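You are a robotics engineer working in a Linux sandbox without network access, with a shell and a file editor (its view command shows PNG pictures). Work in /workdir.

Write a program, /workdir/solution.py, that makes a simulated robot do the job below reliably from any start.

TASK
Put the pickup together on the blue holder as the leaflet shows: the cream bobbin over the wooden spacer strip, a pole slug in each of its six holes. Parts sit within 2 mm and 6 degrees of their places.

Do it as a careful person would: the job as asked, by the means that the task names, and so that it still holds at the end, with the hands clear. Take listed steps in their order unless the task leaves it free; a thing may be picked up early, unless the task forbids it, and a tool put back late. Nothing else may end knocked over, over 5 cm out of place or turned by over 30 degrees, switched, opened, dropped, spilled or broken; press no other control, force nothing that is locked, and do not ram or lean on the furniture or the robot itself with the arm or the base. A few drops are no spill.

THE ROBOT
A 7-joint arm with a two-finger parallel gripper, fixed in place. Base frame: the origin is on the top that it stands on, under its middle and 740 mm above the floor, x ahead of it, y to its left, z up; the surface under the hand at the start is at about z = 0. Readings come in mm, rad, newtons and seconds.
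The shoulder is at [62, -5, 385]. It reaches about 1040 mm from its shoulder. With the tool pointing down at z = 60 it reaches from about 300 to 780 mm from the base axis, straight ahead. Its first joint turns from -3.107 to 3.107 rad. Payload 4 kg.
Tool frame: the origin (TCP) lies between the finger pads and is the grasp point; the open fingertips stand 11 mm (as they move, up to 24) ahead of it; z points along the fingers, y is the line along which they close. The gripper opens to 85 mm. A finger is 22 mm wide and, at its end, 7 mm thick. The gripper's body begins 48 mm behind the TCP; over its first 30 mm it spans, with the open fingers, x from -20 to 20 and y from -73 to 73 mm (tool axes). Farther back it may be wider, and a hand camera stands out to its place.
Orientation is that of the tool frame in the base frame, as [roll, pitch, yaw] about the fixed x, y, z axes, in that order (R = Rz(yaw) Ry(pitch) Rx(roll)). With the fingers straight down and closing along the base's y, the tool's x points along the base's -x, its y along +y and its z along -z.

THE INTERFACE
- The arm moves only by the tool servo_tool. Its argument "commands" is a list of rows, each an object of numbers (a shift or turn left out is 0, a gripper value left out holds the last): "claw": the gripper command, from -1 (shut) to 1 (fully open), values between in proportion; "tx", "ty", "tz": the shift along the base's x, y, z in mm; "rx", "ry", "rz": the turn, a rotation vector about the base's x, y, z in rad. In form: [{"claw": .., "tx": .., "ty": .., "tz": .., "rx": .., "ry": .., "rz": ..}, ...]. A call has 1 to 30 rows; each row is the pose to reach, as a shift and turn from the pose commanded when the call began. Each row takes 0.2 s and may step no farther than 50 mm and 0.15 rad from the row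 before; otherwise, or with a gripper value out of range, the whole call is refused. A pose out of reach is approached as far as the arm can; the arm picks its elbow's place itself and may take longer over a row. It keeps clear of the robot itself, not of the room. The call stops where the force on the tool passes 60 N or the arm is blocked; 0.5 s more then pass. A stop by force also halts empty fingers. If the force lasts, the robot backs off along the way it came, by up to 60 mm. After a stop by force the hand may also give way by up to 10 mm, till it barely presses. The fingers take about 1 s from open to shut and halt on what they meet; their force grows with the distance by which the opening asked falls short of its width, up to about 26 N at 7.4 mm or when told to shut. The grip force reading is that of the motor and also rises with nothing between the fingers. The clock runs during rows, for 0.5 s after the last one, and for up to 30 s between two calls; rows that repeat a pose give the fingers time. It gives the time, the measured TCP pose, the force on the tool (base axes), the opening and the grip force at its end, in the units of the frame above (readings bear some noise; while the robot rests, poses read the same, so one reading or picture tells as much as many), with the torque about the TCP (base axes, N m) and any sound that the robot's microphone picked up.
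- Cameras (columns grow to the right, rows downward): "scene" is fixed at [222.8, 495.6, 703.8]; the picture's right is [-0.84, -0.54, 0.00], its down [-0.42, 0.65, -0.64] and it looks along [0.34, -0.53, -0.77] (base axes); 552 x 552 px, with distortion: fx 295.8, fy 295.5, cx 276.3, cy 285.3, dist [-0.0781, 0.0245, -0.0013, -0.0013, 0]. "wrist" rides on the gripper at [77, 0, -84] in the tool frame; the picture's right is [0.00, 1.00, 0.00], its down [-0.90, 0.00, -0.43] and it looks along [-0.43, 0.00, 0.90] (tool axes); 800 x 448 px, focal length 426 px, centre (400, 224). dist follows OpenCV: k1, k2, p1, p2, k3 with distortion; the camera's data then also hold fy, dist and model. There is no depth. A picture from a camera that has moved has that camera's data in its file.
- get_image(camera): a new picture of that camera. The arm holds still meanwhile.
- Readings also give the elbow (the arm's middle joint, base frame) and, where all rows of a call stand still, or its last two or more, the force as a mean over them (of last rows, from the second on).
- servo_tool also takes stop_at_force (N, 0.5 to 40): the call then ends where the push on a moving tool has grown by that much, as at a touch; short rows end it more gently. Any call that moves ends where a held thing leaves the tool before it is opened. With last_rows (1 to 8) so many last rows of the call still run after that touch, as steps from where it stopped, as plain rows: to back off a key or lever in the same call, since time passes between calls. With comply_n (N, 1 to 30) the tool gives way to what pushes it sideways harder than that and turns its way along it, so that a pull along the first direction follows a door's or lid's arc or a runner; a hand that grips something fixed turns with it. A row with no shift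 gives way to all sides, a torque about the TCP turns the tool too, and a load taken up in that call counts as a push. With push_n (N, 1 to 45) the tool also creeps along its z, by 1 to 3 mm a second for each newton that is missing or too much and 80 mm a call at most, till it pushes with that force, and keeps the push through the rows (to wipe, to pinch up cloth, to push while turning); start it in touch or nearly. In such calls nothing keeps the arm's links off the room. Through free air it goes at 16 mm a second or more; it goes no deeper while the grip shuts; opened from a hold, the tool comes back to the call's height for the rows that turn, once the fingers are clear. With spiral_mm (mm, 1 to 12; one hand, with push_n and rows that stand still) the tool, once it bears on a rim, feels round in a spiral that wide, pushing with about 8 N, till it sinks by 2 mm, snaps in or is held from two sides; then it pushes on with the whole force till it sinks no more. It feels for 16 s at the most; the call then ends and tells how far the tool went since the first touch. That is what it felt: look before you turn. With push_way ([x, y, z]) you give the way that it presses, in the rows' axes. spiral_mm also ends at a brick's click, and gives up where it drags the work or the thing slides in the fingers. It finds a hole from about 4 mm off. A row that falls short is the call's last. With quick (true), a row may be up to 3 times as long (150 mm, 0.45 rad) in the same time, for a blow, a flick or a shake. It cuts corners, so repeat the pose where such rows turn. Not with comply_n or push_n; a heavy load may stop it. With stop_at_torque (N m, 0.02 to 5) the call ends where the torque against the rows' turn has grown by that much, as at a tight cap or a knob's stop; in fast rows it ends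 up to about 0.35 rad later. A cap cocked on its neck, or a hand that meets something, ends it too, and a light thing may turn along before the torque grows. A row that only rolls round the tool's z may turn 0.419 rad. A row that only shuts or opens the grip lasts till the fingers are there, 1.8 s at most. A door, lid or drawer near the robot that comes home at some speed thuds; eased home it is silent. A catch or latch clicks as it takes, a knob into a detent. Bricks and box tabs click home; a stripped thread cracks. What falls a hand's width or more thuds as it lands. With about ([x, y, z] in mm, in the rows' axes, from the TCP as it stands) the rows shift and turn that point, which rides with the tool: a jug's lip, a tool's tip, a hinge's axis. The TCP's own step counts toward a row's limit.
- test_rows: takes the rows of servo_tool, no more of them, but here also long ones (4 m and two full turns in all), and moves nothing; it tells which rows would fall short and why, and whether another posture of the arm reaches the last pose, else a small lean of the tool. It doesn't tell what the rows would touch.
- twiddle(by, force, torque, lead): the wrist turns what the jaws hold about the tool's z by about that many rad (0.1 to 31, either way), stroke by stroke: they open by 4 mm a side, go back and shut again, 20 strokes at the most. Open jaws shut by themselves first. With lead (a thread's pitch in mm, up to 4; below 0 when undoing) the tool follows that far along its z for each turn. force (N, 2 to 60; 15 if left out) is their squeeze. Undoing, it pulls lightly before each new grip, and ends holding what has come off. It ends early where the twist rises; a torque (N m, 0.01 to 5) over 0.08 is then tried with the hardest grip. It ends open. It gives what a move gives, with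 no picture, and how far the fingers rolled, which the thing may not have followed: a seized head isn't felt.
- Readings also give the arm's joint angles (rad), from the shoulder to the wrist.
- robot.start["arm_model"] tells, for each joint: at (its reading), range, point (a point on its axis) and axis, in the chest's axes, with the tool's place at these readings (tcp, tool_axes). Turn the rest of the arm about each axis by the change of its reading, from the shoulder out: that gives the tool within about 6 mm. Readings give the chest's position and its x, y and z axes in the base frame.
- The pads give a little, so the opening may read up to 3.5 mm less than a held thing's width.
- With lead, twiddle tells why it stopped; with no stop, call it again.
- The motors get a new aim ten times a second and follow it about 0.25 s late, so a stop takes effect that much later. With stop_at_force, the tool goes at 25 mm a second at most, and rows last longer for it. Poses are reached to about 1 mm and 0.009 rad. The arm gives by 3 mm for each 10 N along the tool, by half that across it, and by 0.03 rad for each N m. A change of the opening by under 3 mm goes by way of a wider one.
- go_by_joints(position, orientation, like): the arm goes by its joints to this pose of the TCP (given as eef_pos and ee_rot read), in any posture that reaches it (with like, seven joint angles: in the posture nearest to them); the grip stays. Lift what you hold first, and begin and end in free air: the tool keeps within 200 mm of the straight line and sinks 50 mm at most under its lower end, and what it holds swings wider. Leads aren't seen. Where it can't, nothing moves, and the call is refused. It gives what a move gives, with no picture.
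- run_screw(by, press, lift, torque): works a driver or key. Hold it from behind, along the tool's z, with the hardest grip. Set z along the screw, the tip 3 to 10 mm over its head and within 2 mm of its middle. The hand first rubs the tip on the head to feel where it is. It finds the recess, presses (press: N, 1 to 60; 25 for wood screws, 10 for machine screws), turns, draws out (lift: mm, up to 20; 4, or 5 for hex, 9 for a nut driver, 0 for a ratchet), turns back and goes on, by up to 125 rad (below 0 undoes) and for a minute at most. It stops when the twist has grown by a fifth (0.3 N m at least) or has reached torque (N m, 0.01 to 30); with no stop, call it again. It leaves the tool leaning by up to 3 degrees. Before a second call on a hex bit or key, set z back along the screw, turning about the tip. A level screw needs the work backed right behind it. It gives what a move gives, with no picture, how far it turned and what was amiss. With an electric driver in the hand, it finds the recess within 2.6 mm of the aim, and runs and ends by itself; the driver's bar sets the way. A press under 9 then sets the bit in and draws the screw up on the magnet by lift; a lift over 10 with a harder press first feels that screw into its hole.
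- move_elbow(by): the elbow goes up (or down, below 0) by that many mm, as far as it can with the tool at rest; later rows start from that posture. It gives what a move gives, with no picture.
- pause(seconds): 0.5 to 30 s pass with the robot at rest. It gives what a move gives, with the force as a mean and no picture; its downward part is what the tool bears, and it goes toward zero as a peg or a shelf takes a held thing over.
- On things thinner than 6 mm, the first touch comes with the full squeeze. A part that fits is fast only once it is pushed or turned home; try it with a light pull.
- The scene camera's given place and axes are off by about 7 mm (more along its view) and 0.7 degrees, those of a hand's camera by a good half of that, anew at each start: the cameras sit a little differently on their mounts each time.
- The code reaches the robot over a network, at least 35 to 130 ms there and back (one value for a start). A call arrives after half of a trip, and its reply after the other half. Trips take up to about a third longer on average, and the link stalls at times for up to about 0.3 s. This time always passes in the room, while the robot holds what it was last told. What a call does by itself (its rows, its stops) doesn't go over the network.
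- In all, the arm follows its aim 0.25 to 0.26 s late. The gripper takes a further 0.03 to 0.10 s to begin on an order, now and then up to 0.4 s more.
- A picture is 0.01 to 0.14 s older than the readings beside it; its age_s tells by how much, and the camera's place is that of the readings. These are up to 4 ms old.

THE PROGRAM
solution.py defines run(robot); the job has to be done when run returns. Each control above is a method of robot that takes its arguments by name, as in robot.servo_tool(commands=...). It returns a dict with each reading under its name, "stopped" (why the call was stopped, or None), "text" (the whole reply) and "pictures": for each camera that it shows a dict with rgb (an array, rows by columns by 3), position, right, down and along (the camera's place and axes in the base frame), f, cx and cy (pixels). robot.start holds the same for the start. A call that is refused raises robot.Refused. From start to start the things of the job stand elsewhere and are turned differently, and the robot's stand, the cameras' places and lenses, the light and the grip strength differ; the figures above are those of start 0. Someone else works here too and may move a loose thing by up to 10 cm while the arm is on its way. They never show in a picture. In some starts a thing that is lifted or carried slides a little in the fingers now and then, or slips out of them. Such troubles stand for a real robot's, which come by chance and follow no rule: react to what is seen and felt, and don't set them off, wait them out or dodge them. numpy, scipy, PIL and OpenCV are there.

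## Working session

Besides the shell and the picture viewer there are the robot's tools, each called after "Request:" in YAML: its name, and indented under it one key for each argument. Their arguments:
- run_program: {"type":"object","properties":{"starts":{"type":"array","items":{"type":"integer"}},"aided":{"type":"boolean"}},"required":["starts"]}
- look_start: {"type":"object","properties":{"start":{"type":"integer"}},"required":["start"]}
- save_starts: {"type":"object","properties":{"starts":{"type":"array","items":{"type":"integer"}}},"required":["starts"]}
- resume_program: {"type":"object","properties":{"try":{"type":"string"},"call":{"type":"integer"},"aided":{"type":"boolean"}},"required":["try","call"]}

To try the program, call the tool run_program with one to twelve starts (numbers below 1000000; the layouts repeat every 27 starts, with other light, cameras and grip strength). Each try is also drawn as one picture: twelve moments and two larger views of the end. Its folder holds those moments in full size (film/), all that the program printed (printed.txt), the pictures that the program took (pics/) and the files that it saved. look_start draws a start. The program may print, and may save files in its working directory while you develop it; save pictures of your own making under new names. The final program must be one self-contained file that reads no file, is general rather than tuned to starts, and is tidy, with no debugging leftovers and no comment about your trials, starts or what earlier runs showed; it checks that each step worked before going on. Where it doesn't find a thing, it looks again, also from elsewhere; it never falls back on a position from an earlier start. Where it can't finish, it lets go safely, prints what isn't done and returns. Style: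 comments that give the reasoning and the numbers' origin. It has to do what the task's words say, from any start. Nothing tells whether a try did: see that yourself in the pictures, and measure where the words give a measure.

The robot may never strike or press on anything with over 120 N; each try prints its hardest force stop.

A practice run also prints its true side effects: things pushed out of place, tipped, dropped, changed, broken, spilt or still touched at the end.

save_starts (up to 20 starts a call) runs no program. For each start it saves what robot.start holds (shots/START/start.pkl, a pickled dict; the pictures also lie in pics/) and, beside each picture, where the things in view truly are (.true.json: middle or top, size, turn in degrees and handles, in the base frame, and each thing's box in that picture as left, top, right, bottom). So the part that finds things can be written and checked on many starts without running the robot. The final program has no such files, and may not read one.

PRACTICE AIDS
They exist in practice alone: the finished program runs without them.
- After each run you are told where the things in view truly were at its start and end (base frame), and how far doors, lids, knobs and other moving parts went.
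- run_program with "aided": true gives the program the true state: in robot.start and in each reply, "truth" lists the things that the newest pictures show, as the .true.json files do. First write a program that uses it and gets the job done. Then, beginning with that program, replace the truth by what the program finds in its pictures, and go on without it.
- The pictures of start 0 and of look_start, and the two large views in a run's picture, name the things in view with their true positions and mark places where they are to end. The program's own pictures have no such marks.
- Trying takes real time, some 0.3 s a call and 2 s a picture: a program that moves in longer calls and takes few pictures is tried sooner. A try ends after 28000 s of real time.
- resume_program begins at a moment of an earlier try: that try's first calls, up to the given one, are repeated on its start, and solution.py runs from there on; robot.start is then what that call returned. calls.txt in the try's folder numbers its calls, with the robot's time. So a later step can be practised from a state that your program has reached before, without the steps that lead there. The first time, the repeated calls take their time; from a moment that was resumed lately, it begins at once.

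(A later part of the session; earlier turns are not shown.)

```bash
cd /workdir; cat src/k_plan.py
```

```text
# ---------------------------------------------------------------------------------------------
# Choosing a grasp that works both where a part lies and where it is to go.
# ---------------------------------------------------------------------------------------------

PAD = 11.0      # half a finger's width
RELEASE = 4.0   # by how much the fingers open to let go
LEANS = np.radians([0, 8, -8, 16, -16, 25, -25, 35, -35, 45, -45, 52, -52, 58, -58])
# One finger's underside, as (x, out from the pad's face, back from the tip), and its weight as a
# share of a full hit. It is 7 mm thick at the end, 14 mm at 18 mm back and 20 mm at 36 mm back.
FINGER = np.array([(x, out, 0, 1 / 14) for x in np.linspace(-PAD, PAD, 7) for out in (0, 3.5, 7)]
                  + [(x, out, back, 1 / 14) for x in (-PAD, PAD) for out in (0, 7)
                     for back in (4, 9, 15, 24)]
                  + [(x, out, back, 1 / 20) for x in np.linspace(-PAD, PAD, 5)
                     for out, back in ((10, 9), (14, 18), (20, 36), (35, 48))])
# Points 4 mm under the spheres round the hand: a sphere's middle, and the way from there.
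BELLY = np.array([np.r_[sphere[:3], (sphere[3] + 4) * slanted(k * np.pi / 3, 0.9 * (k < 6))]
                  for sphere in BODY[:8] for k in range(7)])


class Goal:
    """A pose to put a part in, from at most so high (mm), and what it costs to choose it."""

    def __init__(self, T, drop, cost=0.0, seat=False):
        self.pose, self.drop, self.cost, self.seat = T, drop, cost, seat


class Plan:
    """tool: where to grasp; held: the part in the tool's frame; lift: over the goal, to let go."""

    def __init__(self, tool, held, width, opening, goal, lift, cost):
        self.tool, self.held, self.width, self.opening = tool, held, width, opening
        self.goal, self.lift, self.cost = goal, lift, cost


def closings(part):
    """Lines to close the fingers along: (the part's pose, the line, its angle to the faces)."""
    T = part.pose
    if part.kind is not SLUG:
        stances = [(T, axis) for axis in range(3)]
    elif abs(T[2, 2]) > 0.7:
        stances = [(T @ pose(turn=rot_z(k * np.pi / 12)), 1) for k in range(12)]
    else:
        across = unit(np.cross(UP, T[:3, 2]))
        T = pose(T[:3, 3], np.c_[np.cross(across, T[:3, 2]), across, T[:3, 2]])
        stances = [(T, 1), (T, 2)]
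    # Near the end of the arm's reach, the tool has to lean away from the robot.
    outward = unit((part.middle - SHOULDER) * [1, 1, 0])
    far = not reachable(pose(part.middle + 25 * UP, POINT_DOWN), 25)
    for stance, axis in stances:
        normal = stance[:3, axis]
        level, slope = unit(normal * [1, 1, 0]), np.arcsin(min(abs(normal[2]), 1))
        lines = [normal] * bool(0.035 < slope < 0.8) + [level] * bool(slope < 0.9)
        if far and slope < 0.9 and abs(level @ outward) > 0.4 and len(stances) < 4:
            lines += [unit(level + rise * np.sign(level @ outward) * UP) for rise in (0.13, 0.22)]
        for line in lines:
            yield stance, line, np.arccos(min(abs(line @ normal), 1))


def bites(points, shifts, least):
    """Ways to set the pads on a part's points, which are given in the tool's axes.

    Rows of: the TCP's place, the width, the depth, and a cost. The hold is the better the more
    points touch well inside both pads, and the farther the part could slide before it drops.
    """
    rows = []
    for shift in shifts:
        x, y, z = points[np.abs(points[:, 0] - shift) < PAD + 1].T
        if len(x) < 4 or np.ptp(y) > OPEN - 7:
            continue
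        sides = (y > y.max() - 0.3, y < y.min() + 0.3)
        depths = np.r_[least:7:0.5, 7:12]
        tips = max(z[side].min() for side in sides) + depths
        inside = np.minimum(tips[:, None] - z, PAD - np.abs(x - shift)).clip(0, 4)
        firms = np.min([inside[:, side].sum(1) for side in sides], 0).clip(0, 80)
        width, middle = np.ptp(y), (y.max() + y.min()) / 2
        rows += [(shift, middle, tip - tip_ahead(width), width, depth,
                  2 / np.sqrt(firm) + 4 / (depth + 2) + 0.3 * (width > 45) + (shift / 25) ** 2)
                 for tip, depth, firm in zip(tips, depths, firms) if firm > 2]
    return rows


def grasps(part):
    """Arrays over all grasps: tool poses, the part's poses, widths, skews and basic costs."""
    # The pads lose a flat side that they overlap by 2 mm, and hold it at 3 mm.
    shifts, slants, least, standing = np.arange(-24, 25, 4), LEANS, 3, False
    if part.kind is SLUG:
        standing = abs(part.pose[2, 2]) > 0.7
        shifts = np.array([-8.5, -6, 0, 6, 8.5]) if standing else np.arange(-14, 15)
        slants, least = (LEANS[:7], 3) if standing else (LEANS, 1.5)
    found = []
    for stance, line, skew in closings(part):
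        points = apply(stance, part.kind.shape.skin) - part.middle
        down = unit(line[2] * line - UP)
        for slant in slants:
            ahead = rot(line * slant) @ down
            R = np.c_[np.cross(line, ahead), line, ahead]
            for *place, width, depth, cost in bites(points @ R, shifts, least):
                # Pads that meet a standing slug only at its top can knock it over.
                cost += (1.2 * np.arccos(min(-ahead[2], 1)) + 2 * skew
                         + 0.4 * max(6 - depth, 0) * standing)
                for turn in (1, -1):
                    # A slug is best seen, and its hole too, on the camera's side of the pads.
                    hidden = 0.04 * abs(turn * place[0] + 6) * standing
                    found.append((pose(part.middle + R @ place, R * [turn, turn, 1]), stance,
                                  width, skew, cost + hidden))
    return [np.array(column) for column in zip(*found)]


def hand_points(tools, widths, openings):
    """For each tool pose, the points of the fingers and of the underside of the hand's body."""
    tips = np.array([max(tip_ahead(w), tip_ahead(o)) for w, o in zip(widths, openings)])
    x, out, back = FINGER[:, :3].T
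    # The pads' faces sweep in to the part.
    half = np.where(out > 0, openings[:, None], widths[:, None] + 1) / 2
    x, y, z = np.broadcast_arrays(x, half + out, tips[:, None] - back)
    local = np.hstack([np.dstack([x, y, z]), np.dstack([x, -y, z]),
                       np.tile(BELLY[:, :3], (len(tools), 1, 1))])
    points = local @ tools[:, :3, :3].transpose(0, 2, 1) + tools[:, None, :3, 3]
    points[:, -len(BELLY):] += BELLY[:, 3:]
    return points


class Planner:
    """Weighs grasps of one part against the bench as it is now."""

    WEIGHTS = np.r_[FINGER[:, 3], FINGER[:, 3], np.full(len(BELLY), 0.5)]

    def __init__(self, bench, terrain, part, parts, failed):
        self.bench, self.terrain, self.part, self.failed = bench, terrain, part, failed
        fixed, loose = terrain.ground, terrain.clutter.copy()
        for known in parts:
            loose[terrain.outline(apply(known.pose, known.kind.shape.skin), 2.5)] = 0
        for other in parts:
            if other is not part and not other.seated:
                terrain.stamp(loose, *other.solid)
        self.fixed, self.loose = (cv2.dilate(h, np.ones((3, 3))) for h in (fixed, loose))
        self.near = cv2.dilate(np.maximum(fixed, loose), np.ones((9, 9)))

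    def depth(self, heights, points):
        return self.terrain.read(heights, points) - points[..., 2]

    def crowding(self, points):
        """The cost of setting the fingers on loose things, or within 4 mm of anything."""
        hit = (self.depth(self.loose, points) + 0.3).clip(0, 5) @ self.WEIGHTS
        return 1.5 * hit + 0.25 * self.depth(self.near, points).clip(0, 4) @ self.WEIGHTS

    def picks(self):
        """The grasps that get down to the part, the best first."""
        tools, stances, widths, skews, costs = grasps(self.part)
        for failed in self.failed:
            apart = np.linalg.norm(tools[:, :3, 3] - failed[:3, 3], axis=1)
            across = np.linalg.norm(np.cross(tools[:, :3, 1], failed[:3, 1]), axis=1)
            costs = costs + 1.5 * np.exp(-(apart / 8) ** 2 - (across / 0.3) ** 2)
        openings = np.minimum(widths[:, None] + [9, 6, 3.5], OPEN)
        totals = []
        for opening, tight in zip(openings.T, (0, 0.15, 0.6)):
            points = hand_points(tools, widths, opening)
            gap = -self.depth(self.fixed, points).max(1)
            totals.append(costs + tight + self.crowding(points) + 0.5 * (1.4 - gap).clip(0)
                          + 99 * (gap < 0.4))
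        costs, openings = np.min(totals, 0), np.choose(np.argmin(totals, 0), openings.T)
        order = np.argsort(costs)[:(costs < 25).sum()]
        return [column[order] for column in (tools, stances, widths, openings, skews, costs)]

    def workable(self, T, width):
        above = shifted(T, 45 * UP)
        return (abs(spin_of(T)) < 2.8 and reachable(T, 6) and reachable(above, 3)
                and min(self.bench.room(P, width) for P in (T, above)) > 4)

    def plan(self, goals):
        """The cheapest way to get the part to one of the goals, or None."""
        picks, best = self.picks(), None
        # A part held by its corners turns in the fingers; the baseplate's thin edges don't.
        askew = 0.15 if self.part.kind is BASEPLATE else 0.06
        # The magnet falls the last 3 mm into a slot with 1 mm of play: the pads have to centre it.
        widest = 20 if self.part.kind is MAGNET else OPEN
        for first in range(0, len(picks[0]), 300):
            tools, stances, widths, openings, skews, costs = (c[first:first + 300] for c in picks)
            able = np.array([self.workable(T, width) for T, width in zip(tools, openings)])
            helds = np.linalg.inv(tools) @ stances
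            for goal in goals:
                bound = best.cost if best else np.inf
                ends = goal.pose @ np.linalg.inv(helds)
                live = np.flatnonzero(able & (costs + goal.cost < bound) & (ends[:, 2, 2] < -0.5)
                                      & ((skews < askew) & (widths < widest) | (not goal.seat)))
                if not len(live):
                    continue
                points = hand_points(ends[live], widths[live], widths[live] + RELEASE)
                lifts = (self.depth(self.fixed, points).max(1) + 0.6).clip(0)
                points[..., 2] += lifts[:, None]
                totals = (costs[live] + goal.cost + 0.06 * lifts + 99 * (lifts > goal.drop)
                          + (2.5 if goal.seat else 1) * np.arccos(-ends[live, 2, 2].clip(-1, 1))
                          + 1.5 * (self.depth(self.loose, points).clip(0, 5) @ self.WEIGHTS))
                for k in np.argsort(totals)[:40]:
                    n = live[k]
                    total = totals[k] + sum(0.03 * spin_of(T) ** 2 for T in (tools[n], ends[n]))
                    if total < min(bound, 40) and self.workable(ends[n], widths[n]):
                        best = Plan(tools[n], helds[n], widths[n], openings[n], goal, lifts[k], total)
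                        bound = total
            if best and best.cost < costs[-1]:
                break
        return best

    def way_out(self):
        """The level shift that takes the part most clear of its neighbours."""
        skin = apply(self.part.pose, self.part.kind.shape.skin)
        heights = np.maximum(self.fixed, self.loose)
        wide = cv2.blur(cv2.dilate(heights, np.ones((15, 15))), (15, 15))
        shifts = [rot_z(k * np.pi / 8) @ [18, 0, 0] for k in range(16)]
        return min(shifts, key=lambda shift: (
            self.depth(wide, skin + shift).clip(0, 6).mean()
            + sum(3 * (self.depth(heights, skin + share * shift) - 1).clip(0, 4).mean()
                  for share in (0.3, 0.6, 1))
            + 9 * (apply(inv(self.terrain.holder), skin + shift)[:, 1].min() < FRONT_EDGE + 20)))

    def press(self, shift):
        """The tool's pose with the shut fingertips on the part's top, to go on by a shift."""
        skin = apply(self.part.pose, self.part.kind.shape.skin)
        top = skin[skin[:, 2] > skin[:, 2].max() - 0.8].mean(0)
        if self.part.tilt < 0.15:
            top[:2] = self.part.middle[:2]
        spots = [(x, y, tip_ahead(0)) for x in (0, 4, -4, 8, -8) for y in (0, 2.5, -2.5, 5, -5)]
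        far = not reachable(pose(top + 25 * UP, POINT_DOWN), 25)
        tilt = 0.2 * far * np.cross(unit((top - SHOULDER) * [1, 1, 0]), UP)[:2]
        turns = [tool_turn(k * np.pi / 12, tilt) for k in range(24)]
        tools = np.array([pose(top - R @ spot, R) for spot in spots for R in turns])
        points = hand_points(tools, *np.zeros((2, len(tools))))
        costs = np.linalg.norm((tools[:, :3, 3] - top)[:, :2], axis=1) / 10
        for moved in (points, points + shift / 2, points + shift):
            costs += self.crowding(moved) + 3 * (self.depth(self.fixed, moved).max(1) + 1).clip(0)
        return next((tools[k] for k in np.argsort(costs)
                     if costs[k] < 20 and self.workable(tools[k], 0)), None)

    def clear_spots(self, length, count):
        """Poses on the board round which so long a part and the fingers have room."""
        holder, spots = self.terrain.holder, []
        x, y = np.mgrid[-length / 2 - 12:length / 2 + 13:2, -34:35:2]
        patch = np.c_[x.ravel(), y.ravel(), 0 * x.ravel()]
        heights = np.maximum(self.fixed, self.loose)
        for x in range(-170, 171, 15):
            for y in range(-55, 66, 15):
                for yaw in np.arange(4) * np.pi / 4:
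                    T = holder @ pose([x, y, 0], rot_z(yaw))
                    over = self.depth(heights, apply(T, patch))
                    # The part itself must lie on the board; the fingers may be beyond its edge.
                    if np.abs(over[(np.abs(patch[:, :2]) < [length / 2 + 8, 22]).all(1)]).max() < 2:
                        spots.append((100 * np.mean(over > 2) + np.hypot(x, y - 20) / 100, T))
        chosen = []
        for _, T in sorted(spots, key=lambda spot: spot[0]):
            if len(chosen) < count and all(np.linalg.norm(offset(T, other) / [60, 60, 1, 1, 1, 0.7])
                                           > 1 for other in chosen):
                chosen.append(T)
        return chosen

    def rims(self):
        """Clear places just inside the board's back and right edges, to stand a slug up on.

        A lying slug is taken at one corner of the leaning pads. Once it is upright, their other
        corner hangs lower than its foot, and needs the step down to the bench.
        """
        holder, heights = self.terrain.holder, np.maximum(self.fixed, self.loose)
        x, y = np.mgrid[-30:31:2, -30:31:2].reshape(2, -1)
        nearness = np.clip(1 - np.hypot(x, y) / 30, 0, 1) ** 2
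        spots = [holder @ pose([*place, 0]) for place in
                 [(x, 84.5) for x in range(-90, 191, 10)] + [(204.5, y) for y in range(20, 71, 10)]]
        chosen = []
        for T in sorted(spots, key=lambda T: abs(offset(holder, T)[0] - 60) / 200 + nearness @ (
                self.depth(heights, apply(T, np.c_[x, y, 0 * x])) > 1)):
            if len(chosen) < 5 and all(np.linalg.norm(offset(T, other)) > 35 for other in chosen):
                chosen.append(T)
        return chosen

    def stopovers(self):
        """Where to put the part down to take it anew, if it can't go straight to its seat."""
        kind = self.part.kind
        spots = self.clear_spots(kind.size.max(), 6)
        if self.part.lies:
            laid = pose(SLUG_RADIUS * UP, rot_y(np.pi / 2)) @ pose(-SLUG.middle)
            return ([Goal(T @ pose(turn=rot_z(k * np.pi / 2)) @ turn, 0.3, 3) for T in self.rims()
                     for k in range(4) for turn in kind.turns]
                    + [Goal(T @ laid @ pose(turn=rot_z(half)) @ turn, 0.8, 8) for T in spots
                       for half in (0, np.pi) for turn in kind.turns])
        # A part that can't be righted at once falls flat when it is let go aslant, or comes to
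        # lie on its side if it was upside down.
        goals = []
        for roll, pitch, cost in ((0, 0, 3), (0.35, 0, 4.5), (0.75, 0, 6.5), (1.57, 0, 8),
                                  (0, 1.0, 9)):
            if roll + pitch > max(self.part.tilt - 0.4, 0):
                continue
            for sign in (1, -1) if roll + pitch else (1,):
                R = rot_x(sign * roll) @ rot_y(sign * pitch)
                rest = pose(-(kind.shape.skin @ R[2]).min() * UP, R)
                goals += [Goal(T @ pose(turn=rot_z(half)) @ rest @ turn,
                               0.3 if kind is SLUG else 6, cost)
                          for T in spots for half in (0, np.pi) for turn in kind.turns[::2]]
        return goals
```

```bash
cd /workdir; cat src/i_terrain.py; grep -n "no room" runs/030_start23/out.txt | head -2; grep -n "refit pole\|plan cost\|drag" runs/030_start23/out.txt | cut -c1-150 | sed -n 1,60p
```

```text
# ---------------------------------------------------------------------------------------------
# A height map of the bench, in the holder's frame, for the fingers to find their way down.
# ---------------------------------------------------------------------------------------------

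FRONT_EDGE = -134.0   # of the bench, in the holder's y; beyond it the pictures show the floor


def tints(image):
    """Red over green, green over blue, and green, as logarithms: shade leaves the first two."""
    red, green, blue = np.moveaxis(np.log(image + 0.03), -1, 0)
    return np.stack([red - green, green - blue, green], -1)


def within(values, low, high, soft):
    """1 between low and high, falling to 0 at soft beyond them."""
    return np.clip(1 + np.minimum(values - low, high - values) / soft, 0, 1)


def gather(views, image_of, points):
    """Sums images of the views at points; gives the sums and how many views show each point."""
    total, seen = np.zeros((2, *points.shape[:-1]), np.float32)
    for view in views:
        pixels, shown = view.shows(points)
        if shown.any():
            total[shown] += sample(image_of(view), pixels[shown])
            seen += shown
    return total, seen


class Terrain:
    """Knows the board by its model, and other things by where no bare bench is to be seen."""

    CORNER, SIZE = np.array([-340, -200]), (520, 760)   # cells of 1 mm: rows along y, columns x
    LEVELS = np.array([1.5, 4, 7, 10, 14, 18, 23, 30, 38, 46])

    def __init__(self, holder, views):
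        self.holder = holder
        self.ground, self.clutter = np.zeros((2, *self.SIZE), np.float32)
        rows, columns = np.mgrid[:self.SIZE[0]:2, :self.SIZE[1]:2]
        self.grid = apply(holder, np.dstack([columns, rows, 0 * rows]) + [*self.CORNER, 0])
        self.build_ground([])
        self.on_bench = rows + self.CORNER[1] > FRONT_EDGE
        # Most of the board is bare, so that the median there is the tint of wood in this light.
        board = apply(holder, [(x, y, 0) for x in range(-200, 80, 10) for y in range(-85, 90, 10)])
        seen = [(view, view.project(board)[0]) for view in views]
        self.wood = np.median(np.vstack([tints(sample(view.image, pixels[view.inside(pixels)]))
                                         for view, pixels in seen]), 0)
        self.carve(views, holder[:3, 3], 600)

    def build_ground(self, parts):
        """The ground is what is fixed: bench, board, holder and the parts seated on it."""
        self.ground[:] = 0
        for solid in [(BOARD, self.holder), (HOLDER, self.holder)] + [
                part.solid for part in parts if part.seated]:
            self.stamp(self.ground, *solid)
        self.grid[..., 2] = self.ground[::2, ::2]

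    def gap_under(self, shape, T):
        """How far a level thing's underside is over the ground that would bear it."""
        points = apply(T, shape.skin)
        points = points[points[:, 2] < points[:, 2].min() + 0.5]
        return points[:, 2].min() - np.percentile(self.read(self.ground, points), 90)

    def cells(self, points):
        return apply(inv(self.holder), points)[..., :2] - self.CORNER

    def read(self, heights, points):
        return sample(heights, self.cells(points))

    def outline(self, points, grow=0.0):
        """The cells under the convex hull of points."""
        mask = np.zeros(self.SIZE, np.uint8)
        hull = cv2.convexHull(np.round(16 * self.cells(points)).astype(np.int32))
        cv2.fillConvexPoly(mask, hull, 1, shift=4)
        if grow:
            cv2.polylines(mask, [hull], True, 1, int(2 * grow), shift=4)
        return mask > 0

    def stamp(self, heights, shape, T):
        for corners in shape.prisms:
            corners = apply(T, corners)
            under = self.outline(corners)
            heights[under] = np.maximum(heights[under], corners[:, 2].max())

    def tinted(self, view):
        """The picture's tints, as they differ from the wood's."""
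        return tints(cv2.GaussianBlur(view.image, (0, 0), 0.8)) - self.wood.astype(np.float32)

    def over_bench(self, view, columns=None, rows=None):
        """False for the pixels (of all, if none are given) that look past the bench's edge."""
        edge = apply(self.holder, [(x, FRONT_EDGE + 1, -BOARD_TOP) for x in (100, 0)])
        normal = np.cross(*(edge - view.eye)) @ view.camera[:3, :3]
        if columns is None:
            rows, columns = np.ogrid[:view.size[1], :view.size[0]]
        return (normal[0] * (columns - view.centre[0]) + normal[1] * (rows - view.centre[1])
                + normal[2] * view.f > 0)

    def around(self, T, parts):
        """The things that may hide something at T."""
        return [(BOARD, self.holder), (HOLDER, self.holder)] + [
            part.solid for part in parts if np.linalg.norm(part.middle - T[:3, 3]) < 90]

    def bare(self, view):
        """For each pixel, from 0 to 1, how surely it shows wood, the flat mailer or the floor."""
        if view.bare is None:
            red, yellow, light = np.moveaxis(self.tinted(view), 2, 0)
            # Where the red channel is near its limit, it tells too little red.
            red = np.where(view.image[..., 0] > 0.9, np.maximum(red, 0), red)
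            wood = (within(red, -0.04, 0.1, 0.03) * within(yellow, -0.06, 0.16, 0.04)
                    * within(light, -0.9, 1, 0.2))
            mailer = within(red, -0.7, -0.48, 0.06) * within(yellow, -0.06, 0.05, 0.03)
            view.bare = np.max([wood, mailer, ~self.over_bench(view)], 0).astype(np.float32)
        return view.bare

    def carve(self, views, middle, radius):
        """A point in the air is free if some picture shows bare ground behind it.

        A thing stands on the ground, so that its height is that of the lowest free point.
        """
        # The rack and the holder are not of wood, and only parts lie on them.
        todo = ((np.linalg.norm(self.grid[..., :2] - middle[:2], axis=2) < radius)
                & (self.grid[..., 2] < self.holder[2, 3] + 1) & self.on_bench)
        heights = np.full(todo.shape, np.nan, np.float32)
        for level in self.LEVELS:
            air = self.grid[todo] + level * UP
            free, seen = gather(views, self.bare, air)
            free = free > np.minimum(1.2, 0.35 * seen)
            if level == self.LEVELS[0]:
                heights[todo] = np.where(free, 0, np.where(seen >= 2, air[:, 2], np.nan))
                todo[todo] = ~free & (seen >= 2)
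            else:
                heights[todo] = air[:, 2]
                todo[todo] = ~free
        heights = np.where(np.isnan(heights), self.clutter[::2, ::2], heights)
        # Shiny things mirror the wood here and there, which leaves holes in them.
        self.clutter = ndimage.grey_closing(heights, 3).repeat(2, 0).repeat(2, 1)

    def clear(self, part):
        """Forgets what was seen where a part lay."""
        self.clutter[self.outline(apply(part.pose, part.kind.shape.skin), 2.5)] = 0

    def easel(self):
        """The leaflet's easel as a shape and its pose, from its white foot; None if not seen."""
        # Parts that touch it are narrower than the opening.
        foot = ndimage.binary_opening(self.clutter[:, :135] > 0, np.ones((41, 21)))
        labels, _ = ndimage.label(foot)
        rows, columns = np.nonzero(labels == (labels[-self.CORNER[1], 15] or -1))
        if len(rows) < 2000:
            return None
        corner = self.CORNER + [columns.max(), rows.min()]
        return EASEL, self.holder @ pose([*corner, -BOARD_TOP], np.roll(np.eye(3), 1, 0))
130:pole slug: the fingers have no room at it
137:pole slug: the fingers have no room at it
4:  plan cost 1.02 goal 0.0 w 37.8 open 46.8 tip [4.  0.  4.6] lift 0.0 lean 0
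20:  plan cost 1.13 goal 0.0 w 6.2 open 15.2 tip [ 4. -0. -2.] lift 2.6 lean 0
36:  plan cost 1.55 goal 0.0 w 12.0 open 21.0 tip [ 0.  -0.   0.9] lift 3.7 lean 0
50:  drag [-1.  -1.2  0. ] True
54:  plan cost 1.04 goal 0.0 w 70.9 open 79.9 tip [0.  0.  5.5] lift 0.0 lean 0
68:  drag [ 2.2  1.3 -0. ] True
77:  plan cost 0.96 goal 0.0 w 70.9 open 79.9 tip [0. 0. 4.] lift 0.0 lean 0
92:  refit pole slug 0.69>0.65 moved [ 0.1  0.1 -0.7] lean 0.0 T:[ 0.  -0.   0.3] tilt 0
93:  plan cost 1.64 goal 0.0 w 4.8 open 13.8 tip [6.  0.  6.6] lift 6.1 lean 0
106:  refit pole slug 0.65>1.00 moved [0. 0. 0.] lean 0.0 T:[ 1.  -0.4 -0.4] tilt 0
109:  refit pole slug 0.67>0.65 moved [-0.3  0.1 -0.9] lean 0.0 T:[ 0.7 -0.6  0.9] tilt 0
110:  plan cost 1.28 goal 0.0 w 4.8 open 13.8 tip [-6.  -0.   4.6] lift 8.1 lean 0
123:  refit pole slug 0.65>1.00 moved [0. 0. 0.] lean 0.0 T:[ 1.  -1.2 -0.4] tilt 0
126:  refit pole slug 0.67>0.24 moved [-0.1  0.5  0.7] lean 0.0 T:[ 0.5 -1.1  0.3] tilt 0
128:  refit pole slug 0.70>0.71 moved [-0.1 -0.1 -0.7] lean 0.0 T:[ 0.5 -0.8  0.3] tilt 0
129:  drag [18.  0.  0.] False
134:  refit pole slug 0.00>0.00 moved [0. 0. 0.] lean 0.0 T:[ 7.6 -7.9 -0.4] tilt 0
135:  refit pole slug 0.71>0.65 moved [-0. -0.  0.] lean 0.0 T:[ 0.5 -0.7  0.3] tilt 0
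136:  drag [18.  0.  0.] False
141:  refit pole slug 0.00>0.00 moved [0. 0. 0.] lean 0.0 T:[ 7.9 -7.9 -0.4] tilt 0
142:  refit pole slug 0.65>0.62 moved [-0.1 -0.   0. ] lean 0.0 T:[ 0.6 -0.7  0.3] tilt 0
143:  drag [16.6  6.9  0. ] False
148:  refit pole slug 0.00>0.00 moved [0. 0. 0.] lean 0.0 T:[ 7.8 -7.9 -0.4] tilt 0
149:  refit pole slug 0.58>0.53 moved [-0.1  0.3 -0.5] lean 0.0 T:[ 0.1 -0.3  0.3] tilt 0
150:  plan cost 1.63 goal 0.0 w 4.8 open 13.8 tip [6.  0.  7.6] lift 5.1 lean 0
163:  refit pole slug 0.53>1.00 moved [0. 0. 0.] lean 0.0 T:[ 0.8 -0.7 -0.4] tilt 0
166:  refit pole slug 0.32>0.69 moved [-0.2  0.2 -0.4] lean 0.0 T:[0.4 0.2 0.3] tilt 0
167:  plan cost 1.28 goal 0.0 w 4.8 open 13.8 tip [-6.  -0.   4.6] lift 8.1 lean 0
180:  refit pole slug 0.69>1.00 moved [0. 0. 0.] lean 0.0 T:[ 0.8 -0.9 -0.4] tilt 0
183:  refit pole slug 0.36>0.52 moved [-0.2  1.3 -0.3] lean 90.0 T:[ 0.8  0.2 -0.4] tilt 90
184:  plan cost 10.14 goal 8 w 4.8 open 13.8 tip [ 1.5  0.  17. ] lift 0.0 lean 0
193:  refit pole slug 0.52>0.61 moved [-0.   0.2  0.2] lean 90.0 T:[0.5 0.  0.2] tilt 90
194:  plan cost 9.27 goal 8 w 13.3 open 22.3 tip [1.1 0.  6.9] lift 0.0 lean 0
203:  refit pole slug 0.61>0.68 moved [-0.  -0.   0.2] lean 90.0 T:[-0.  -0.8  0.2] tilt 90
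204:  plan cost 7.37 goal 3 w 4.8 open 13.8 tip [-7.4  0.  14. ] lift 0.0 lean 58
217:  refit pole slug 0.68>0.64 moved [-0.9 -0.2 14.3] lean 0.0 T:[ 0.1 -0.   0.9] tilt 180
218:  plan cost 1.28 goal 0.0 w 4.8 open 13.8 tip [6.  0.  4.6] lift 8.1 lean 0
231:  refit pole slug 0.64>1.00 moved [0. 0. 0.] lean 0.0 T:[ 0.7 -0.6 -0.4] tilt 180
234:  refit pole slug 0.62>0.26 moved [ 0.4  0.8 -0. ] lean 0.0 T:[ 0.3 -1.5  0.3] tilt 0
236:  refit pole slug 0.64>0.62 moved [-0.1 -0.3  0.4] lean 0.0 T:[ 0.6 -1.2  0.3] tilt 0
237:  drag [18.  0.  0.] False
242:  refit pole slug 0.00>0.00 moved [0. 0. 0.] lean 0.0 T:[ 7.7 -7.7 -0.4] tilt 180
243:  refit pole slug 0.62>0.69 moved [ 0.2 -0.3  0. ] lean 0.0 T:[ 0.4 -0.9  0.3] tilt 0
244:  drag [18.  0.  0.] False
249:  refit pole slug 0.00>0.00 moved [0. 0. 0.] lean 0.0 T:[ 7.7 -7.7 -0.4] tilt 180
250:  refit pole slug 0.69>0.59 moved [-0.1 -0.3 -0. ] lean 0.0 T:[ 0.5 -0.6  0.3] tilt 0
251:  drag [18.  0.  0.] False
256:  refit pole slug 0.00>0.00 moved [0. 0. 0.] lean 0.0 T:[ 7.6 -7.8 -0.4] tilt 180
257:  refit pole slug 0.59>0.68 moved [ 0.  -0.2  0. ] lean 0.0 T:[ 0.5 -0.4  0.3] tilt 0
258:  drag [18.  0.  0.] False
263:  refit pole slug 0.00>0.00 moved [0. 0. 0.] lean 0.0 T:[ 7.9 -7.7 -0.4] tilt 180
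264:  refit pole slug 0.68>0.67 moved [-0.   0.2  0. ] lean 0.0 T:[ 0.5 -0.7  0.3] tilt 0
265:  drag [16.6  6.9  0. ] False
270:  refit pole slug 0.00>0.00 moved [0. 0. 0.] lean 0.0 T:[ 7.8 -7.6 -0.4] tilt 180
271:  refit pole slug 0.67>0.66 moved [-0.  -0.2 -0. ] lean 0.0 T:[ 0.5 -0.5  0.3] tilt 0
272:  drag [18.  0.  0.] False
277:  refit pole slug 0.00>0.00 moved [0. 0. 0.] lean 0.0 T:[ 7.6 -7.6 -0.4] tilt 180
278:  refit pole slug 0.66>0.64 moved [-0.1  0.3  0. ] lean 0.0 T:[ 0.6 -0.8  0.3] tilt 0
279:  drag [18.  0.  0.] False
284:  refit pole slug 0.00>0.00 moved [0. 0. 0.] lean 0.0 T:[ 7.9 -7.6 -0.4] tilt 180
```

```bash
cd /workdir; ls -la runs/030_start*/log.pkl; cat tools/ds.py tools/see.py; cat src/g_bench.py
```

```text
-rw-r--r-- 1 agent agent 42851820 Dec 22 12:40 runs/030_start11/log.pkl
-rw-r--r-- 1 agent agent 35930881 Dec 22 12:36 runs/030_start16/log.pkl
-rw-r--r-- 1 agent agent 60660338 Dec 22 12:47 runs/030_start17/log.pkl
-rw-r--r-- 1 agent agent 37641412 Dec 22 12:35 runs/030_start19/log.pkl
-rw-r--r-- 1 agent agent 41097521 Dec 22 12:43 runs/030_start20/log.pkl
-rw-r--r-- 1 agent agent 39200514 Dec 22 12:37 runs/030_start21/log.pkl
-rw-r--r-- 1 agent agent 59271654 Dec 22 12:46 runs/030_start23/log.pkl
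-rw-r--r-- 1 agent agent 42884214 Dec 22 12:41 runs/030_start4/log.pkl
import sys,pickle,time,glob,os
sys.path.insert(0,'/workdir/tools')
from lib import source
exec(source())
np.set_printoptions(precision=2,suppress=True,linewidth=200)
class FakeHand:
    def __init__(s): s.mount_error=np.eye(4); s.width=85; s.spin=0; s.pose=pose([450,200,200],POINT_DOWN)
def load(path,name='log.pkl'):
    d=pickle.load(open(path+'/'+name,'rb')); h=FakeHand(); V=[]; h.mount_error=d['mount']
    for l in d['log']:
        h.width=l['width']; G=l['given']
        pic=dict(rgb=cv2.imdecode(l['jpg'],1),right=G[:3,0],down=G[:3,1],along=G[:3,2],position=G[:3,3],f=l['f'],cx=l['centre'][0]+.5,cy=l['centre'][1]+.5)
        v=View(pic,h); v.tag=l.get('tag'); v.truth=l.get('truth'); V.append(v)
    h.width=85
    return d,h,V
def draw(view,things,box=None,scale=3,others=()):
    im=cv2.resize(view.rgb[...,::-1],None,fx=scale,fy=scale,interpolation=cv2.INTER_CUBIC)
    for k,(shape,T) in enumerate(things):
        _,_,px,_,_=edges_in_view(view,shape,T,others)
        for p in px: cv2.circle(im,tuple(np.round(((p+.5)*scale-.5)*16).astype(int).tolist()),16,[(0,0,255),(0,255,0),(255,0,255),(255,255,0)][k%4],-1,cv2.LINE_AA,4)
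    if box is not None:
        c,(w,h)=box; x,y=int((c[0]-w/2)*scale),int((c[1]-h/2)*scale); im=cv2.copyMakeBorder(im,900*scale,900*scale,900*scale,900*scale,cv2.BORDER_CONSTANT)
        x=int(np.clip(x,-900*scale,1200*scale)); y=int(np.clip(y,-900*scale,900*scale))
        im=im[y+900*scale:y+900*scale+h*scale,x+900*scale:x+900*scale+w*scale].copy()
    return im
def tile(ims,cols,out='pics/m.png'):
    h=max(i.shape[0] for i in ims); w=max(i.shape[1] for i in ims); rows=-(-len(ims)//cols)
    M=np.zeros((rows*h,cols*w,3),np.uint8)
    for k,i in enumerate(ims):
        r,c=divmod(k,cols); M[r*h:r*h+i.shape[0],c*w:c*w+i.shape[1]]=i
    cv2.imwrite(out,M)
def label(im,t):
    cv2.putText(im,str(t),(3,14),0,.5,(0,0,0),3); cv2.putText(im,str(t),(3,14),0,.5,(0,255,255),1); return im
SH={'pickup baseplate':(baseplate_shape(),22),'spacer strip':(spacer_shape(),4),'bar magnet':(magnet_shape(),4),'black bobbin':(bobbin_shape(True),12),'cream bobbin':(bobbin_shape(False),12),'pole slug':(slug_shape(),14)}
def first_truth(d):
    out=[]
    for t in d['truth']:
        if t['name'] in SH and not any(o['name']==t['name'] and (t['name']!='pole slug' or np.linalg.norm(np.subtract(o['centre'],t['centre']))<4 or sum(q['name']=='pole slug' for q in out)>=6) for o in out): out.append(t)
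    return out
# see.py run tag tag ... [w h scale]: crops round the fingertips (closed) or the holder/whole (open)
exec(open('/workdir/tools/ds.py').read())
def near(V,tag): return min(V,key=lambda v:abs(v.tag-tag))
def show(run,tags,box=(260,200),scale=1,at=None,cols=4,things=lambda v:[]):
    d,h,V=load('runs/'+run); ims=[]
    for t in tags:
        v=near(V,t); p=apply(v.tool,[0,0,30]) if at is None else (apply(d['holder'],[0,0,35]) if isinstance(at,str) else np.array(at,float))
        ims.append(label(draw(v,things(v),(v.project(p)[0],box),scale),f'{run[-2:]} {v.tag}'))
    return ims


# ---------------------------------------------------------------------------------------------
# The workplace, and moves that keep clear of it.
# ---------------------------------------------------------------------------------------------

# Spheres round the hand and the wrist, outlined from the scene camera: tool's x, y, z, radius.
BODY = np.array([(0, 50, -50, 26), (0, -50, -50, 26), (81, 0, -97, 28), (0, 0, -110, 45),
                 (-50, 0, -105, 28), (56, 30, -150, 25), (56, -30, -150, 25), (0, 0, -180, 48),
                 (0, 0, -260, 50), (0, 0, -320, 55)], float)
STAND = Shape().box((-125, 125), (-115, 230), (0, 105))   # the plate that the arm stands on
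# The leaflet leans back by 150 mm over its height. Before its foot is seen, it may be anywhere
# off the board's left end.
EASEL = Shape().prism([(-3, 0), (165, 0), (165, 270), (140, 270)], -450, 2)
ANY_EASEL = Shape().box((-720, -225), (-125, 125), (-10, 262))
BACK = Shape().box((-900, 900), (520, 1500), (-10, 1500))   # two more easels, and the wall
CRUISE = 62.0   # over the tallest things about: the guitar (45 mm), the finished pickup (53 mm)
HIGH = 310.0    # over the easels, which are 265 mm tall


class Views:
    """The tool's turns and the places in the picture from which a view is chosen."""

    turns = np.repeat([0, 0.3, -0.3, 0.7, -0.7, 1.2, -1.2, 1.8, -1.8, 2.5, -2.5, np.pi], 33)
    tilts = np.tile([(0, 0)] + [(size * np.cos(k * np.pi / 4), size * np.sin(k * np.pi / 4))
                                for size in (0.12, 0.25, 0.38, 0.52) for k in range(8)], (12, 1))
    axes = np.array([tool_turn(turn, tilt) for turn, tilt in zip(turns, tilts)])
    # Pixels from the middle; the upper part of the picture is the one the fingers leave free.
    pixels = np.array([(u, v) for u in range(-210, 211, 70) for v in (-100, -40, 20)])


class Bench:
    """What is known of the workplace, and the ways to move and look about in it."""

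    def __init__(self, robot):
        self.hand = Hand(robot)
        self.holder = None
        self.tall = [(STAND, np.eye(4))]

    def fingertips(self, T, width=None):
        width = self.hand.width if width is None else width
        return apply(T, [(x, s * (width / 2 + 7), tip_ahead(width)) for x in (-11, 11)
                         for s in (1, -1)])

    def lowest(self, T):
        return min(self.fingertips(T)[:, 2].min(), (apply(T, BODY[:, :3])[:, 2] - BODY[:, 3]).min())

    def room(self, T, width=None):
        """The gap between the hand at T and the tall things."""
        points = np.vstack([apply(T, BODY[:, :3]), self.fingertips(T, width)])
        radii = np.r_[BODY[:, 3], np.full(4, 6)]
        return min((shape.distance(apply(inv(place), points)) - radii).min()
                   for shape, place in self.tall)

    def route(self, T, floor, laps):
        """The rows of the shortest way to T that crosses over the floor height, or None."""
        here = self.hand.pose
        least = min(12, self.room(here) - 1, self.room(T) - 1)
        detours = [[]]
        if self.holder is not None:
            over = apply(self.holder, [40, 40, 130])
            detours += [[pose(over, end[:3, :3]) for end in (here, T)]]
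        for height in (floor, floor + 60, HIGH):
            for detour in detours:
                stops = [shifted(stop, max(0, height - self.lowest(stop)) * UP)
                         for stop in (here, *detour, T)]
                stops, poses = [here, *stops, T], []
                for k, (A, B) in enumerate(zip(stops, stops[1:])):
                    turning = k == len(stops) // 2 - 1
                    if np.abs(A - B).max() > 0.01 or turning and laps:
                        poses += way(A, B, laps=laps * turning)
                if all(self.room(P) >= least and reachable(P, 1) for P in poses):
                    return poses
        return None

    def travel(self, T, floor=CRUISE):
        """Goes to T through free air, turning the way round that the last joint allows."""
        hand, limit = self.hand, np.pi + 0.2   # the elbow makes up for a little
        for attempt in range(4):
            spin = hand.spin_at(T)
            poses = self.route(T, floor, -int(np.sign(spin)) * (abs(spin) > limit))
            if poses is None:
                raise Setback("there is no free way")
            if not poses or hand.follow(poses):
                return
            if hand.stopped:
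                raise Setback(hand.stopped)
            if abs(hand.joints[6]) > 3 and limit > 3:
                limit = 3
            elif attempt < 2:
                self.untwist()
        raise Setback("the arm can't get there")

    def untwist(self):
        """The wrist swings wide as it flips back, so that this is done high over the holder."""
        place = self.hand.pose[:3, 3] if self.holder is None else self.holder[:3, 3]
        T = pose([*place[:2], HIGH + 50], tool_turn(yaw_and_tilt(self.hand.pose)[0]))
        poses = self.route(T, CRUISE, 0)
        if poses is not None and (not poses or self.hand.follow(poses)):
            self.hand.untwist()

    def look_at(self, point, far, sight, yaw=None, pixel=None, floor=CRUISE):
        """Takes a picture of a point, as nearly as may be along the wanted line of sight.

        yaw and pixel: the tool's yaw and the point's place in the picture, where they matter.
        """
        hand = self.hand
        firm = yaw is not None
        axes = rot_z(yaw if firm else yaw_and_tilt(hand.pose)[0]) @ Views.axes
        rays = unit(np.c_[Views.pixels, np.full(len(Views.pixels), 426)])
        sights = np.einsum("aij,bj->abi", axes, rays @ CAMERA[:3, :3].T)
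        aside = np.linalg.norm(Views.pixels - (pixel or (0, -40)), axis=1)
        cost = (3 * np.arccos(np.clip(sights @ unit(sight), -1, 1))
                + (np.abs(Views.turns) * (0.6 if firm else 0.25)
                   + 1.2 * np.linalg.norm(Views.tilts, axis=1))[:, None]
                + aside / (60 if pixel else 700))
        farther = np.array([0, 25, 60, 110])
        cost = cost[..., None] + farther / 90
        tried = 0
        for index in np.argsort(cost, axis=None)[:4000]:
            a, b, c = np.unravel_index(index, cost.shape)
            T = pose(point - sights[a, b] * (far + farther[c]) - axes[a] @ CAMERA[:3, 3], axes[a])
            if (abs(spin_of(T)) < 2.7 and self.lowest(T) > floor - 8 and reachable(T)
                    and self.room(T) > 15):
                try:
                    self.travel(T, min(floor, self.lowest(T)))
                    return hand.look()
                except Setback:
                    tried += 1
                    if tried == 3:
                        break
        return None

    def yaw_for(self, point, spin):
        """The tool's yaw over a point, for an angle of the last joint."""
        return spin + np.arctan2(point[1], point[0] - SHOULDER[0]) - np.pi


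def slanted(direction, angle):
    """A line of sight that leans from straight down toward a compass direction."""
    return np.array([np.sin(angle) * np.cos(direction), np.sin(angle) * np.sin(direction),
                     -np.cos(angle)])
```

```bash
cd /workdir; cat src/e_hand.py src/c_view.py
```

```text
# ---------------------------------------------------------------------------------------------
# The arm and its hand.
# ---------------------------------------------------------------------------------------------

# The hand camera's nominal place in the tool frame, as the pictures' data give it.
CAMERA = pose([76.85, 0, -85.3], rot_y(np.radians(-25.5)) @ rot_z(np.pi / 2))
# From arm_model: shoulder, lengths of upper arm and forearm, wrist joint to TCP.
SHOULDER = np.array([60.0, 0.0, 385.0])
UPPER_ARM, FOREARM, WRIST = 421.0, 314.0, 309.5
POINT_DOWN = np.diag([-1.0, 1.0, -1.0])
OPEN = 85.0


class Setback(Exception):
    """A step didn't work out."""


def tip_ahead(width):
    """How far the fingertips stand ahead of the TCP at an opening (felt on a flat top)."""
    return float(np.interp(width, [0, 8, 21, 32, 42, 53, 64, 75, 85],
                           [24.2, 24.4, 24.2, 23.6, 22.5, 20.7, 18.1, 14.8, 11.0]))


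def gripper_shape(width):
    """Pads, fingers and links in the tool frame, outlined from the hand camera's pictures."""
    shape, tip, inner = Shape(), tip_ahead(width), width / 2
    for s in (1, -1):
        shape.box((-11.3, 11.3), (s * (inner - 0.4), s * (inner + 7.5)), (tip - 38, tip + 0.4))
        shape.box((-11, 11), (s * (inner + 7), s * (inner + 14)), (tip - 20, tip - 6), 0, 0)
        shape.box((-13, 13), (s * (inner + 2), s * (inner + 20)), (tip - 48, tip - 18), 0, 0)
        shape.box((-20, 20), (s * (inner + 1), s * 75), (tip - 75, tip - 40), 0, 0)
    return shape


def shut_fingers():
    """The outer edges of the fingertips' light faces, weighted to count more than all else."""
    shape = Shape(0.5)
    for y in (5.7, -5.7):
        shape.line((11.5, y, 4), (11.5, y, 18), (1, 0, 0), (1, 0, 0), 30, 0)
    return shape


SHUT_FINGERS = shut_fingers()


def tool_turn(yaw, tilt=(0.0, 0.0)):
    """The tool turned by yaw about the vertical, then tilted by a level rotation vector."""
    return rot([*tilt, 0]) @ rot_z(yaw) @ POINT_DOWN


def yaw_and_tilt(T):
    tilt = swing(-UP, T[:3, 2])
    return heading(tilt.T @ T[:3, :3] @ POINT_DOWN), rotvec(tilt)[:2]


def wrist_of(T):
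    return T[:3, 3] - WRIST * T[:3, 2] - SHOULDER


def bearing(T):
    """The direction from the shoulder to the wrist, seen from above."""
    wrist = wrist_of(T)
    return np.arctan2(wrist[1], wrist[0])


def spin_of(T):
    """About the last joint's angle: 0 with the camera away from the robot, +-pi toward it."""
    return wrap(yaw_and_tilt(T)[0] - bearing(T) + np.pi)


def reachable(T, spare=12.0):
    """Whether the arm gets there with so many mm of its length to spare."""
    wrist = wrist_of(T)
    far = np.linalg.norm(wrist)
    if not 250 + spare < far < UPPER_ARM + FOREARM - spare:
        return False
    bend = np.arccos((far ** 2 + FOREARM ** 2 - UPPER_ARM ** 2) / (2 * far * FOREARM))
    forearm = rot(unit(np.cross(UP, wrist)) * bend) @ wrist / far
    return forearm @ T[:3, 2] > np.cos(1.95)   # the sixth joint ends at 2.04 rad


def way(A, B, pace=40.0, laps=0):
    """Poses from A to B, one for each row, eased in and out; laps are full turns on top."""
    (yaw, tilt), (_, tilt_b) = yaw_and_tilt(A), yaw_and_tilt(B)
    turn = wrap(spin_of(B) - spin_of(A)) + wrap(bearing(B) - bearing(A)) + 2 * np.pi * laps
    shift = B[:3, 3] - A[:3, 3]
    count = int(np.ceil(max(np.linalg.norm(shift) / pace, abs(turn) / 0.115, 1e-6)))
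    while True:
        share = np.arange(count + 1) / count
        share -= 0.2 * np.sin(2 * np.pi * share) / (2 * np.pi)
        poses = [pose(A[:3, 3] + s * shift, tool_turn(yaw + s * turn, tilt + s * (tilt_b - tilt)))
                 for s in share]
        # A row may turn by 0.15 rad.
        most = max(np.linalg.norm(offset(*pair)[3:]) for pair in zip(poses, poses[1:]))
        if most < 0.14:
            return poses[1:]
        count = int(count * most / 0.14) + 1


def shifted(T, shift):
    return pose(T[:3, 3] + shift, T[:3, :3])


class Hand:
    """Moves the tool to poses of the base frame and keeps the newest readings."""

    def __init__(self, robot):
        self.robot = robot
        self.mount_error = np.eye(4)
        self.read(robot.start)

    def read(self, reply):
        self.pose = pose(reply["eef_pos"], Rotation.from_euler("xyz", reply["ee_rot"]).as_matrix())
        self.joints = np.array(reply["joint angles"], float)
        self.width = reply["width"]
        self.stopped = reply["stopped"]
        self.reply = reply

    def look(self):
        view = View(self.robot.get_image(camera="wrist")["pictures"]["wrist"], self)
        self.pose = view.tool
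        return view

    def spin_at(self, T):
        """About the last joint's angle at T, if it turns the short way from here."""
        return self.joints[6] + wrap(spin_of(T) - spin_of(self.pose))

    def rows(self, poses):
        steps = [np.r_[T[:3, 3] - self.pose[:3, 3], rotvec(T[:3, :3] @ self.pose[:3, :3].T)]
                 for T in poses]
        return [dict(zip(("tx", "ty", "tz", "rx", "ry", "rz"), map(float, step)))
                for step in steps]

    def servo(self, rows, **options):
        try:
            self.read(self.robot.servo_tool(commands=rows, **options))
        except self.robot.Refused as refusal:
            raise Setback(str(refusal)) from refusal

    def follow(self, poses, tend_elbow=True):
        """Through free air along the poses. Tells whether the tool got to the last one."""
        while poses:
            # Rows are turns from the call's start, so that one call has to stay under half a turn.
            poses = way(self.pose, poses[0], 48) + poses[1:]
            count = int(np.ceil(len(poses) / np.ceil(len(poses) / 21)))
            ahead, poses = poses[:count], poses[count:]
            self.servo(self.rows(ahead))
            miss = offset(self.pose, ahead[-1])
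            if self.stopped or np.linalg.norm(miss[:3]) > 5 or np.linalg.norm(miss[3:]) > 0.03:
                return False
            if tend_elbow:
                self.lift_elbow()
        return True

    def go(self, T, pace=40.0):
        return self.follow(way(self.pose, T, pace), False)

    def feel(self, shift, step=1.0, force=2.5):
        """Moves by a shift in short rows till the tool touches something; tells whether it did.

        A plain call draws a fresh offset of about 0.5 mm; a complying one keeps the last.
        """
        count = max(1, int(round(np.linalg.norm(shift) / step)))
        for part in np.array_split(np.arange(count), -(-count // 30)):
            poses = [shifted(self.pose, np.multiply(shift, (k + 1) / count))
                     for k in range(len(part))]
            self.servo(self.rows(poses), stop_at_force=force, comply_n=15)
            if self.stopped:
                return True
        return False

    def rub(self, shift, force=4.0):
        """Draws the tool along by a level shift while it presses down."""
        count = int(np.linalg.norm(shift) / 1.5) + 1
        shares = np.r_[0, 0, np.arange(1, count + 1) / count, 1, 1, 1]
        self.servo(self.rows([shifted(self.pose, share * shift) for share in shares]), push_n=force)

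    def grip(self, width):
        claw = float(np.clip(width / (OPEN / 2) - 1, -1, 1))
        self.servo([{"claw": claw}])

    def lift_elbow(self):
        """Left to itself, the elbow drifts sideways and down, to where the leaflets stand."""
        wrist = wrist_of(self.pose)
        far = np.linalg.norm(wrist)
        along = (UPPER_ARM ** 2 - FOREARM ** 2 + far ** 2) / (2 * far)
        most = np.sqrt(max(UPPER_ARM ** 2 - along ** 2, 0)) * np.hypot(*wrist[:2]) / far
        now = self.reply["elbow"][2] - SHOULDER[2] - along * wrist[2] / far
        if now < 0.6 * most - 15:
            print(f"  elbow {now:.0f} of {most:.0f}", self.joints.round(1))  # DEV
            with suppress(self.robot.Refused):
                self.read(self.robot.move_elbow(by=float(0.9 * most - now)))

    def untwist(self):
        """Takes the arm by its joints to a posture like the one it began in; the tool stays."""
        like = np.array(self.robot.start["joint angles"], float)
        like[0] += bearing(self.pose) - np.arctan2(*self.robot.start["eef_pos"][1::-1])
        like[6] = spin_of(self.pose)
        with suppress(self.robot.Refused):
            self.read(self.robot.go_by_joints(
                position=self.pose[:3, 3].tolist(), like=like.tolist(),
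                orientation=Rotation.from_matrix(self.pose[:3, :3]).as_euler("xyz").tolist()))


# ---------------------------------------------------------------------------------------------
# Pictures of the hand camera, and the fit of a shape's pose to their edges.
# ---------------------------------------------------------------------------------------------

class View:
    """A picture of the hand camera. Its place is the given one times the mount's error."""

    def __init__(self, picture, hand):
        self.rgb = np.ascontiguousarray(picture["rgb"], np.uint8)
        axes = np.array([picture["right"], picture["down"], picture["along"]], float).T
        self.given = pose(picture["position"], Rotation.from_matrix(axes).as_matrix())
        self.f = picture["f"]
        self.centre = np.array([picture["cx"], picture["cy"]], float) - 0.5
        self.size = np.array(self.rgb.shape[1::-1])
        self.hand = hand
        self.width = hand.width
        self.fingers = gripper_shape(hand.width)
        self.bare = None

    @cached_property
    def image(self):
        return cv2.GaussianBlur(self.rgb.astype(np.float32) / 255, (0, 0), 0.6)

    @cached_property
    def unhidden(self):
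        """1 where the fingers leave the picture free."""
        mask = np.ones(self.rgb.shape[:2], np.float32)
        for corners in self.fingers.prisms:
            hull = cv2.convexHull(self.project(apply(self.tool, corners))[0].astype(np.int32))
            cv2.polylines(cv2.fillConvexPoly(mask, hull, 0), [hull], True, 0, 9)
        return mask

    @property
    def tool(self):
        """The tool's pose; steadier than the pose among the readings."""
        return self.given @ inv(CAMERA)

    @property
    def camera(self):
        return self.given @ self.hand.mount_error

    @property
    def eye(self):
        return self.camera[:3, 3]

    def project(self, points):
        """Pixels and depths of points of the base frame."""
        local = apply(inv(self.camera), points)
        depth = np.maximum(local[..., 2], 1e-3)
        return self.centre + self.f * local[..., :2] / depth[..., None], depth

    def inside(self, pixels, margin=2):
        return ((pixels > margin) & (pixels < self.size - 1 - margin)).all(-1)

    def shows(self, points):
        """Pixels of points, and whether each is in the picture and clear of the fingers."""
        pixels, depth = self.project(points)
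        shown = self.inside(pixels) & (depth > 30)
        shown[shown] = sample(self.unhidden, pixels[shown]) > 0.5
        return pixels, shown

    def rays(self, pixels):
        local = np.c_[(np.atleast_2d(pixels) - self.centre) / self.f,
                      np.ones(len(np.atleast_2d(pixels)))]
        return unit(local @ self.camera[:3, :3].T)


def sample(image, pixels):
    """Bilinear values of an image at pixels of any array shape."""
    flat = pixels.reshape(-1, 2).astype(np.float32)
    count = len(flat)
    flat = np.vstack([flat, np.zeros((-count % 1024, 2), np.float32)]).reshape(-1, 1024, 2)
    if not count:
        return np.zeros(pixels.shape[:-1] + image.shape[2:], image.dtype)
    values = cv2.remap(image, flat, None, cv2.INTER_LINEAR, borderMode=cv2.BORDER_REPLICATE)
    return values.reshape(-1, *image.shape[2:])[:count].reshape(pixels.shape[:-1] + image.shape[2:])


def edges_in_view(view, shape, T, others=(), reach=1.5):
    """The shape's visible edge points: own and camera coordinates, pixels, normals, weights."""
    camera = view.camera
    to_camera = inv(camera) @ T
    points, tangents, weights = shape.outline(inv(to_camera)[:3, 3],
                                              (reach + 3) * abs(to_camera[2, 3]) / view.f)
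    local = apply(to_camera, points)
    depth = np.maximum(local[:, 2:], 1.0)
    pixels = view.centre + view.f * local[:, :2] / depth
    along = tangents @ to_camera[:3, :3].T
    along = along[:, :2] - local[:, :2] / depth * along[:, 2:]
    # An edge that points at the camera is only a dot.
    keep = view.inside(pixels, 3) & (local[:, 2] > 30) & (np.linalg.norm(along, axis=1) > 0.2)
    for other, place in (*others, (view.fingers, view.tool)):
        keep[keep] = ~other.hides(apply(inv(place) @ T, points[keep]),
                                  apply(inv(place), camera[:3, 3]))
    normals = unit(along) @ [[0, 1], [-1, 0]]
    return points[keep], local[keep], pixels[keep], normals[keep], weights[keep]


def find_edges(view, pixels, normals, reach):
    """Looks along each normal for the colour step that is strong and near.

    Gives its distance in pixels and a weight from 0 (none) to 1 (a clear step).
    """
    steps = np.arange(-np.ceil(reach) - 1.5, np.ceil(reach) + 1.51, 0.5)
    line = pixels[:, None] + steps[:, None] * normals[:, None]
    aside = 0.8 * (normals @ [[0, 1], [-1, 0]])[:, None]
    colours = sum(sample(view.image, line + k * aside) for k in (-1, 0, 1)) / 3
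    slope = np.linalg.norm(colours[:, 2:] - colours[:, :-2], axis=2)
    left, middle, right = slope[:, :-2], slope[:, 1:-1], slope[:, 2:]
    # Steps count in proportion to the light there; wood grain stays under about 0.04 a pixel.
    contrast = middle / (colours[:, 2:-2].mean(2) + 0.2)
    clear = contrast ** 2 / (contrast ** 2 + 0.1 ** 2)
    merit = np.sqrt(clear * np.minimum(contrast, 0.5)) * np.exp(-(steps[2:-2] / reach) ** 2)
    merit[(middle < left) | (middle <= right)] = 0
    row, best = np.arange(len(pixels)), merit.argmax(1)
    left, middle, right = left[row, best], middle[row, best], right[row, best]
    fine = 0.25 * (right - left) / np.maximum(2 * middle - left - right, 1e-6)
    found = merit[row, best] > 0
    return np.where(found, steps[2:-2][best] + fine, 0), clear[row, best] * found


def edge_terms(view, shape, T, reach, others=()):
    """Misses (pixels), weights and their derivatives by a nudge of the thing and of the mount."""
    points, local, pixels, normals, weights = edges_in_view(view, shape, T, others, reach)
    miss, clear = find_edges(view, pixels, normals, reach)
    by_local = np.c_[normals, -(normals * local[:, :2]).sum(1) / local[:, 2]]
    by_local *= view.f / local[:, 2:]
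    by_own = by_local @ (inv(view.camera) @ T)[:3, :3]
    return (miss, weights, clear, np.c_[by_own, np.cross(points, by_own)],
            -np.c_[by_local, np.cross(local, by_local)])
```

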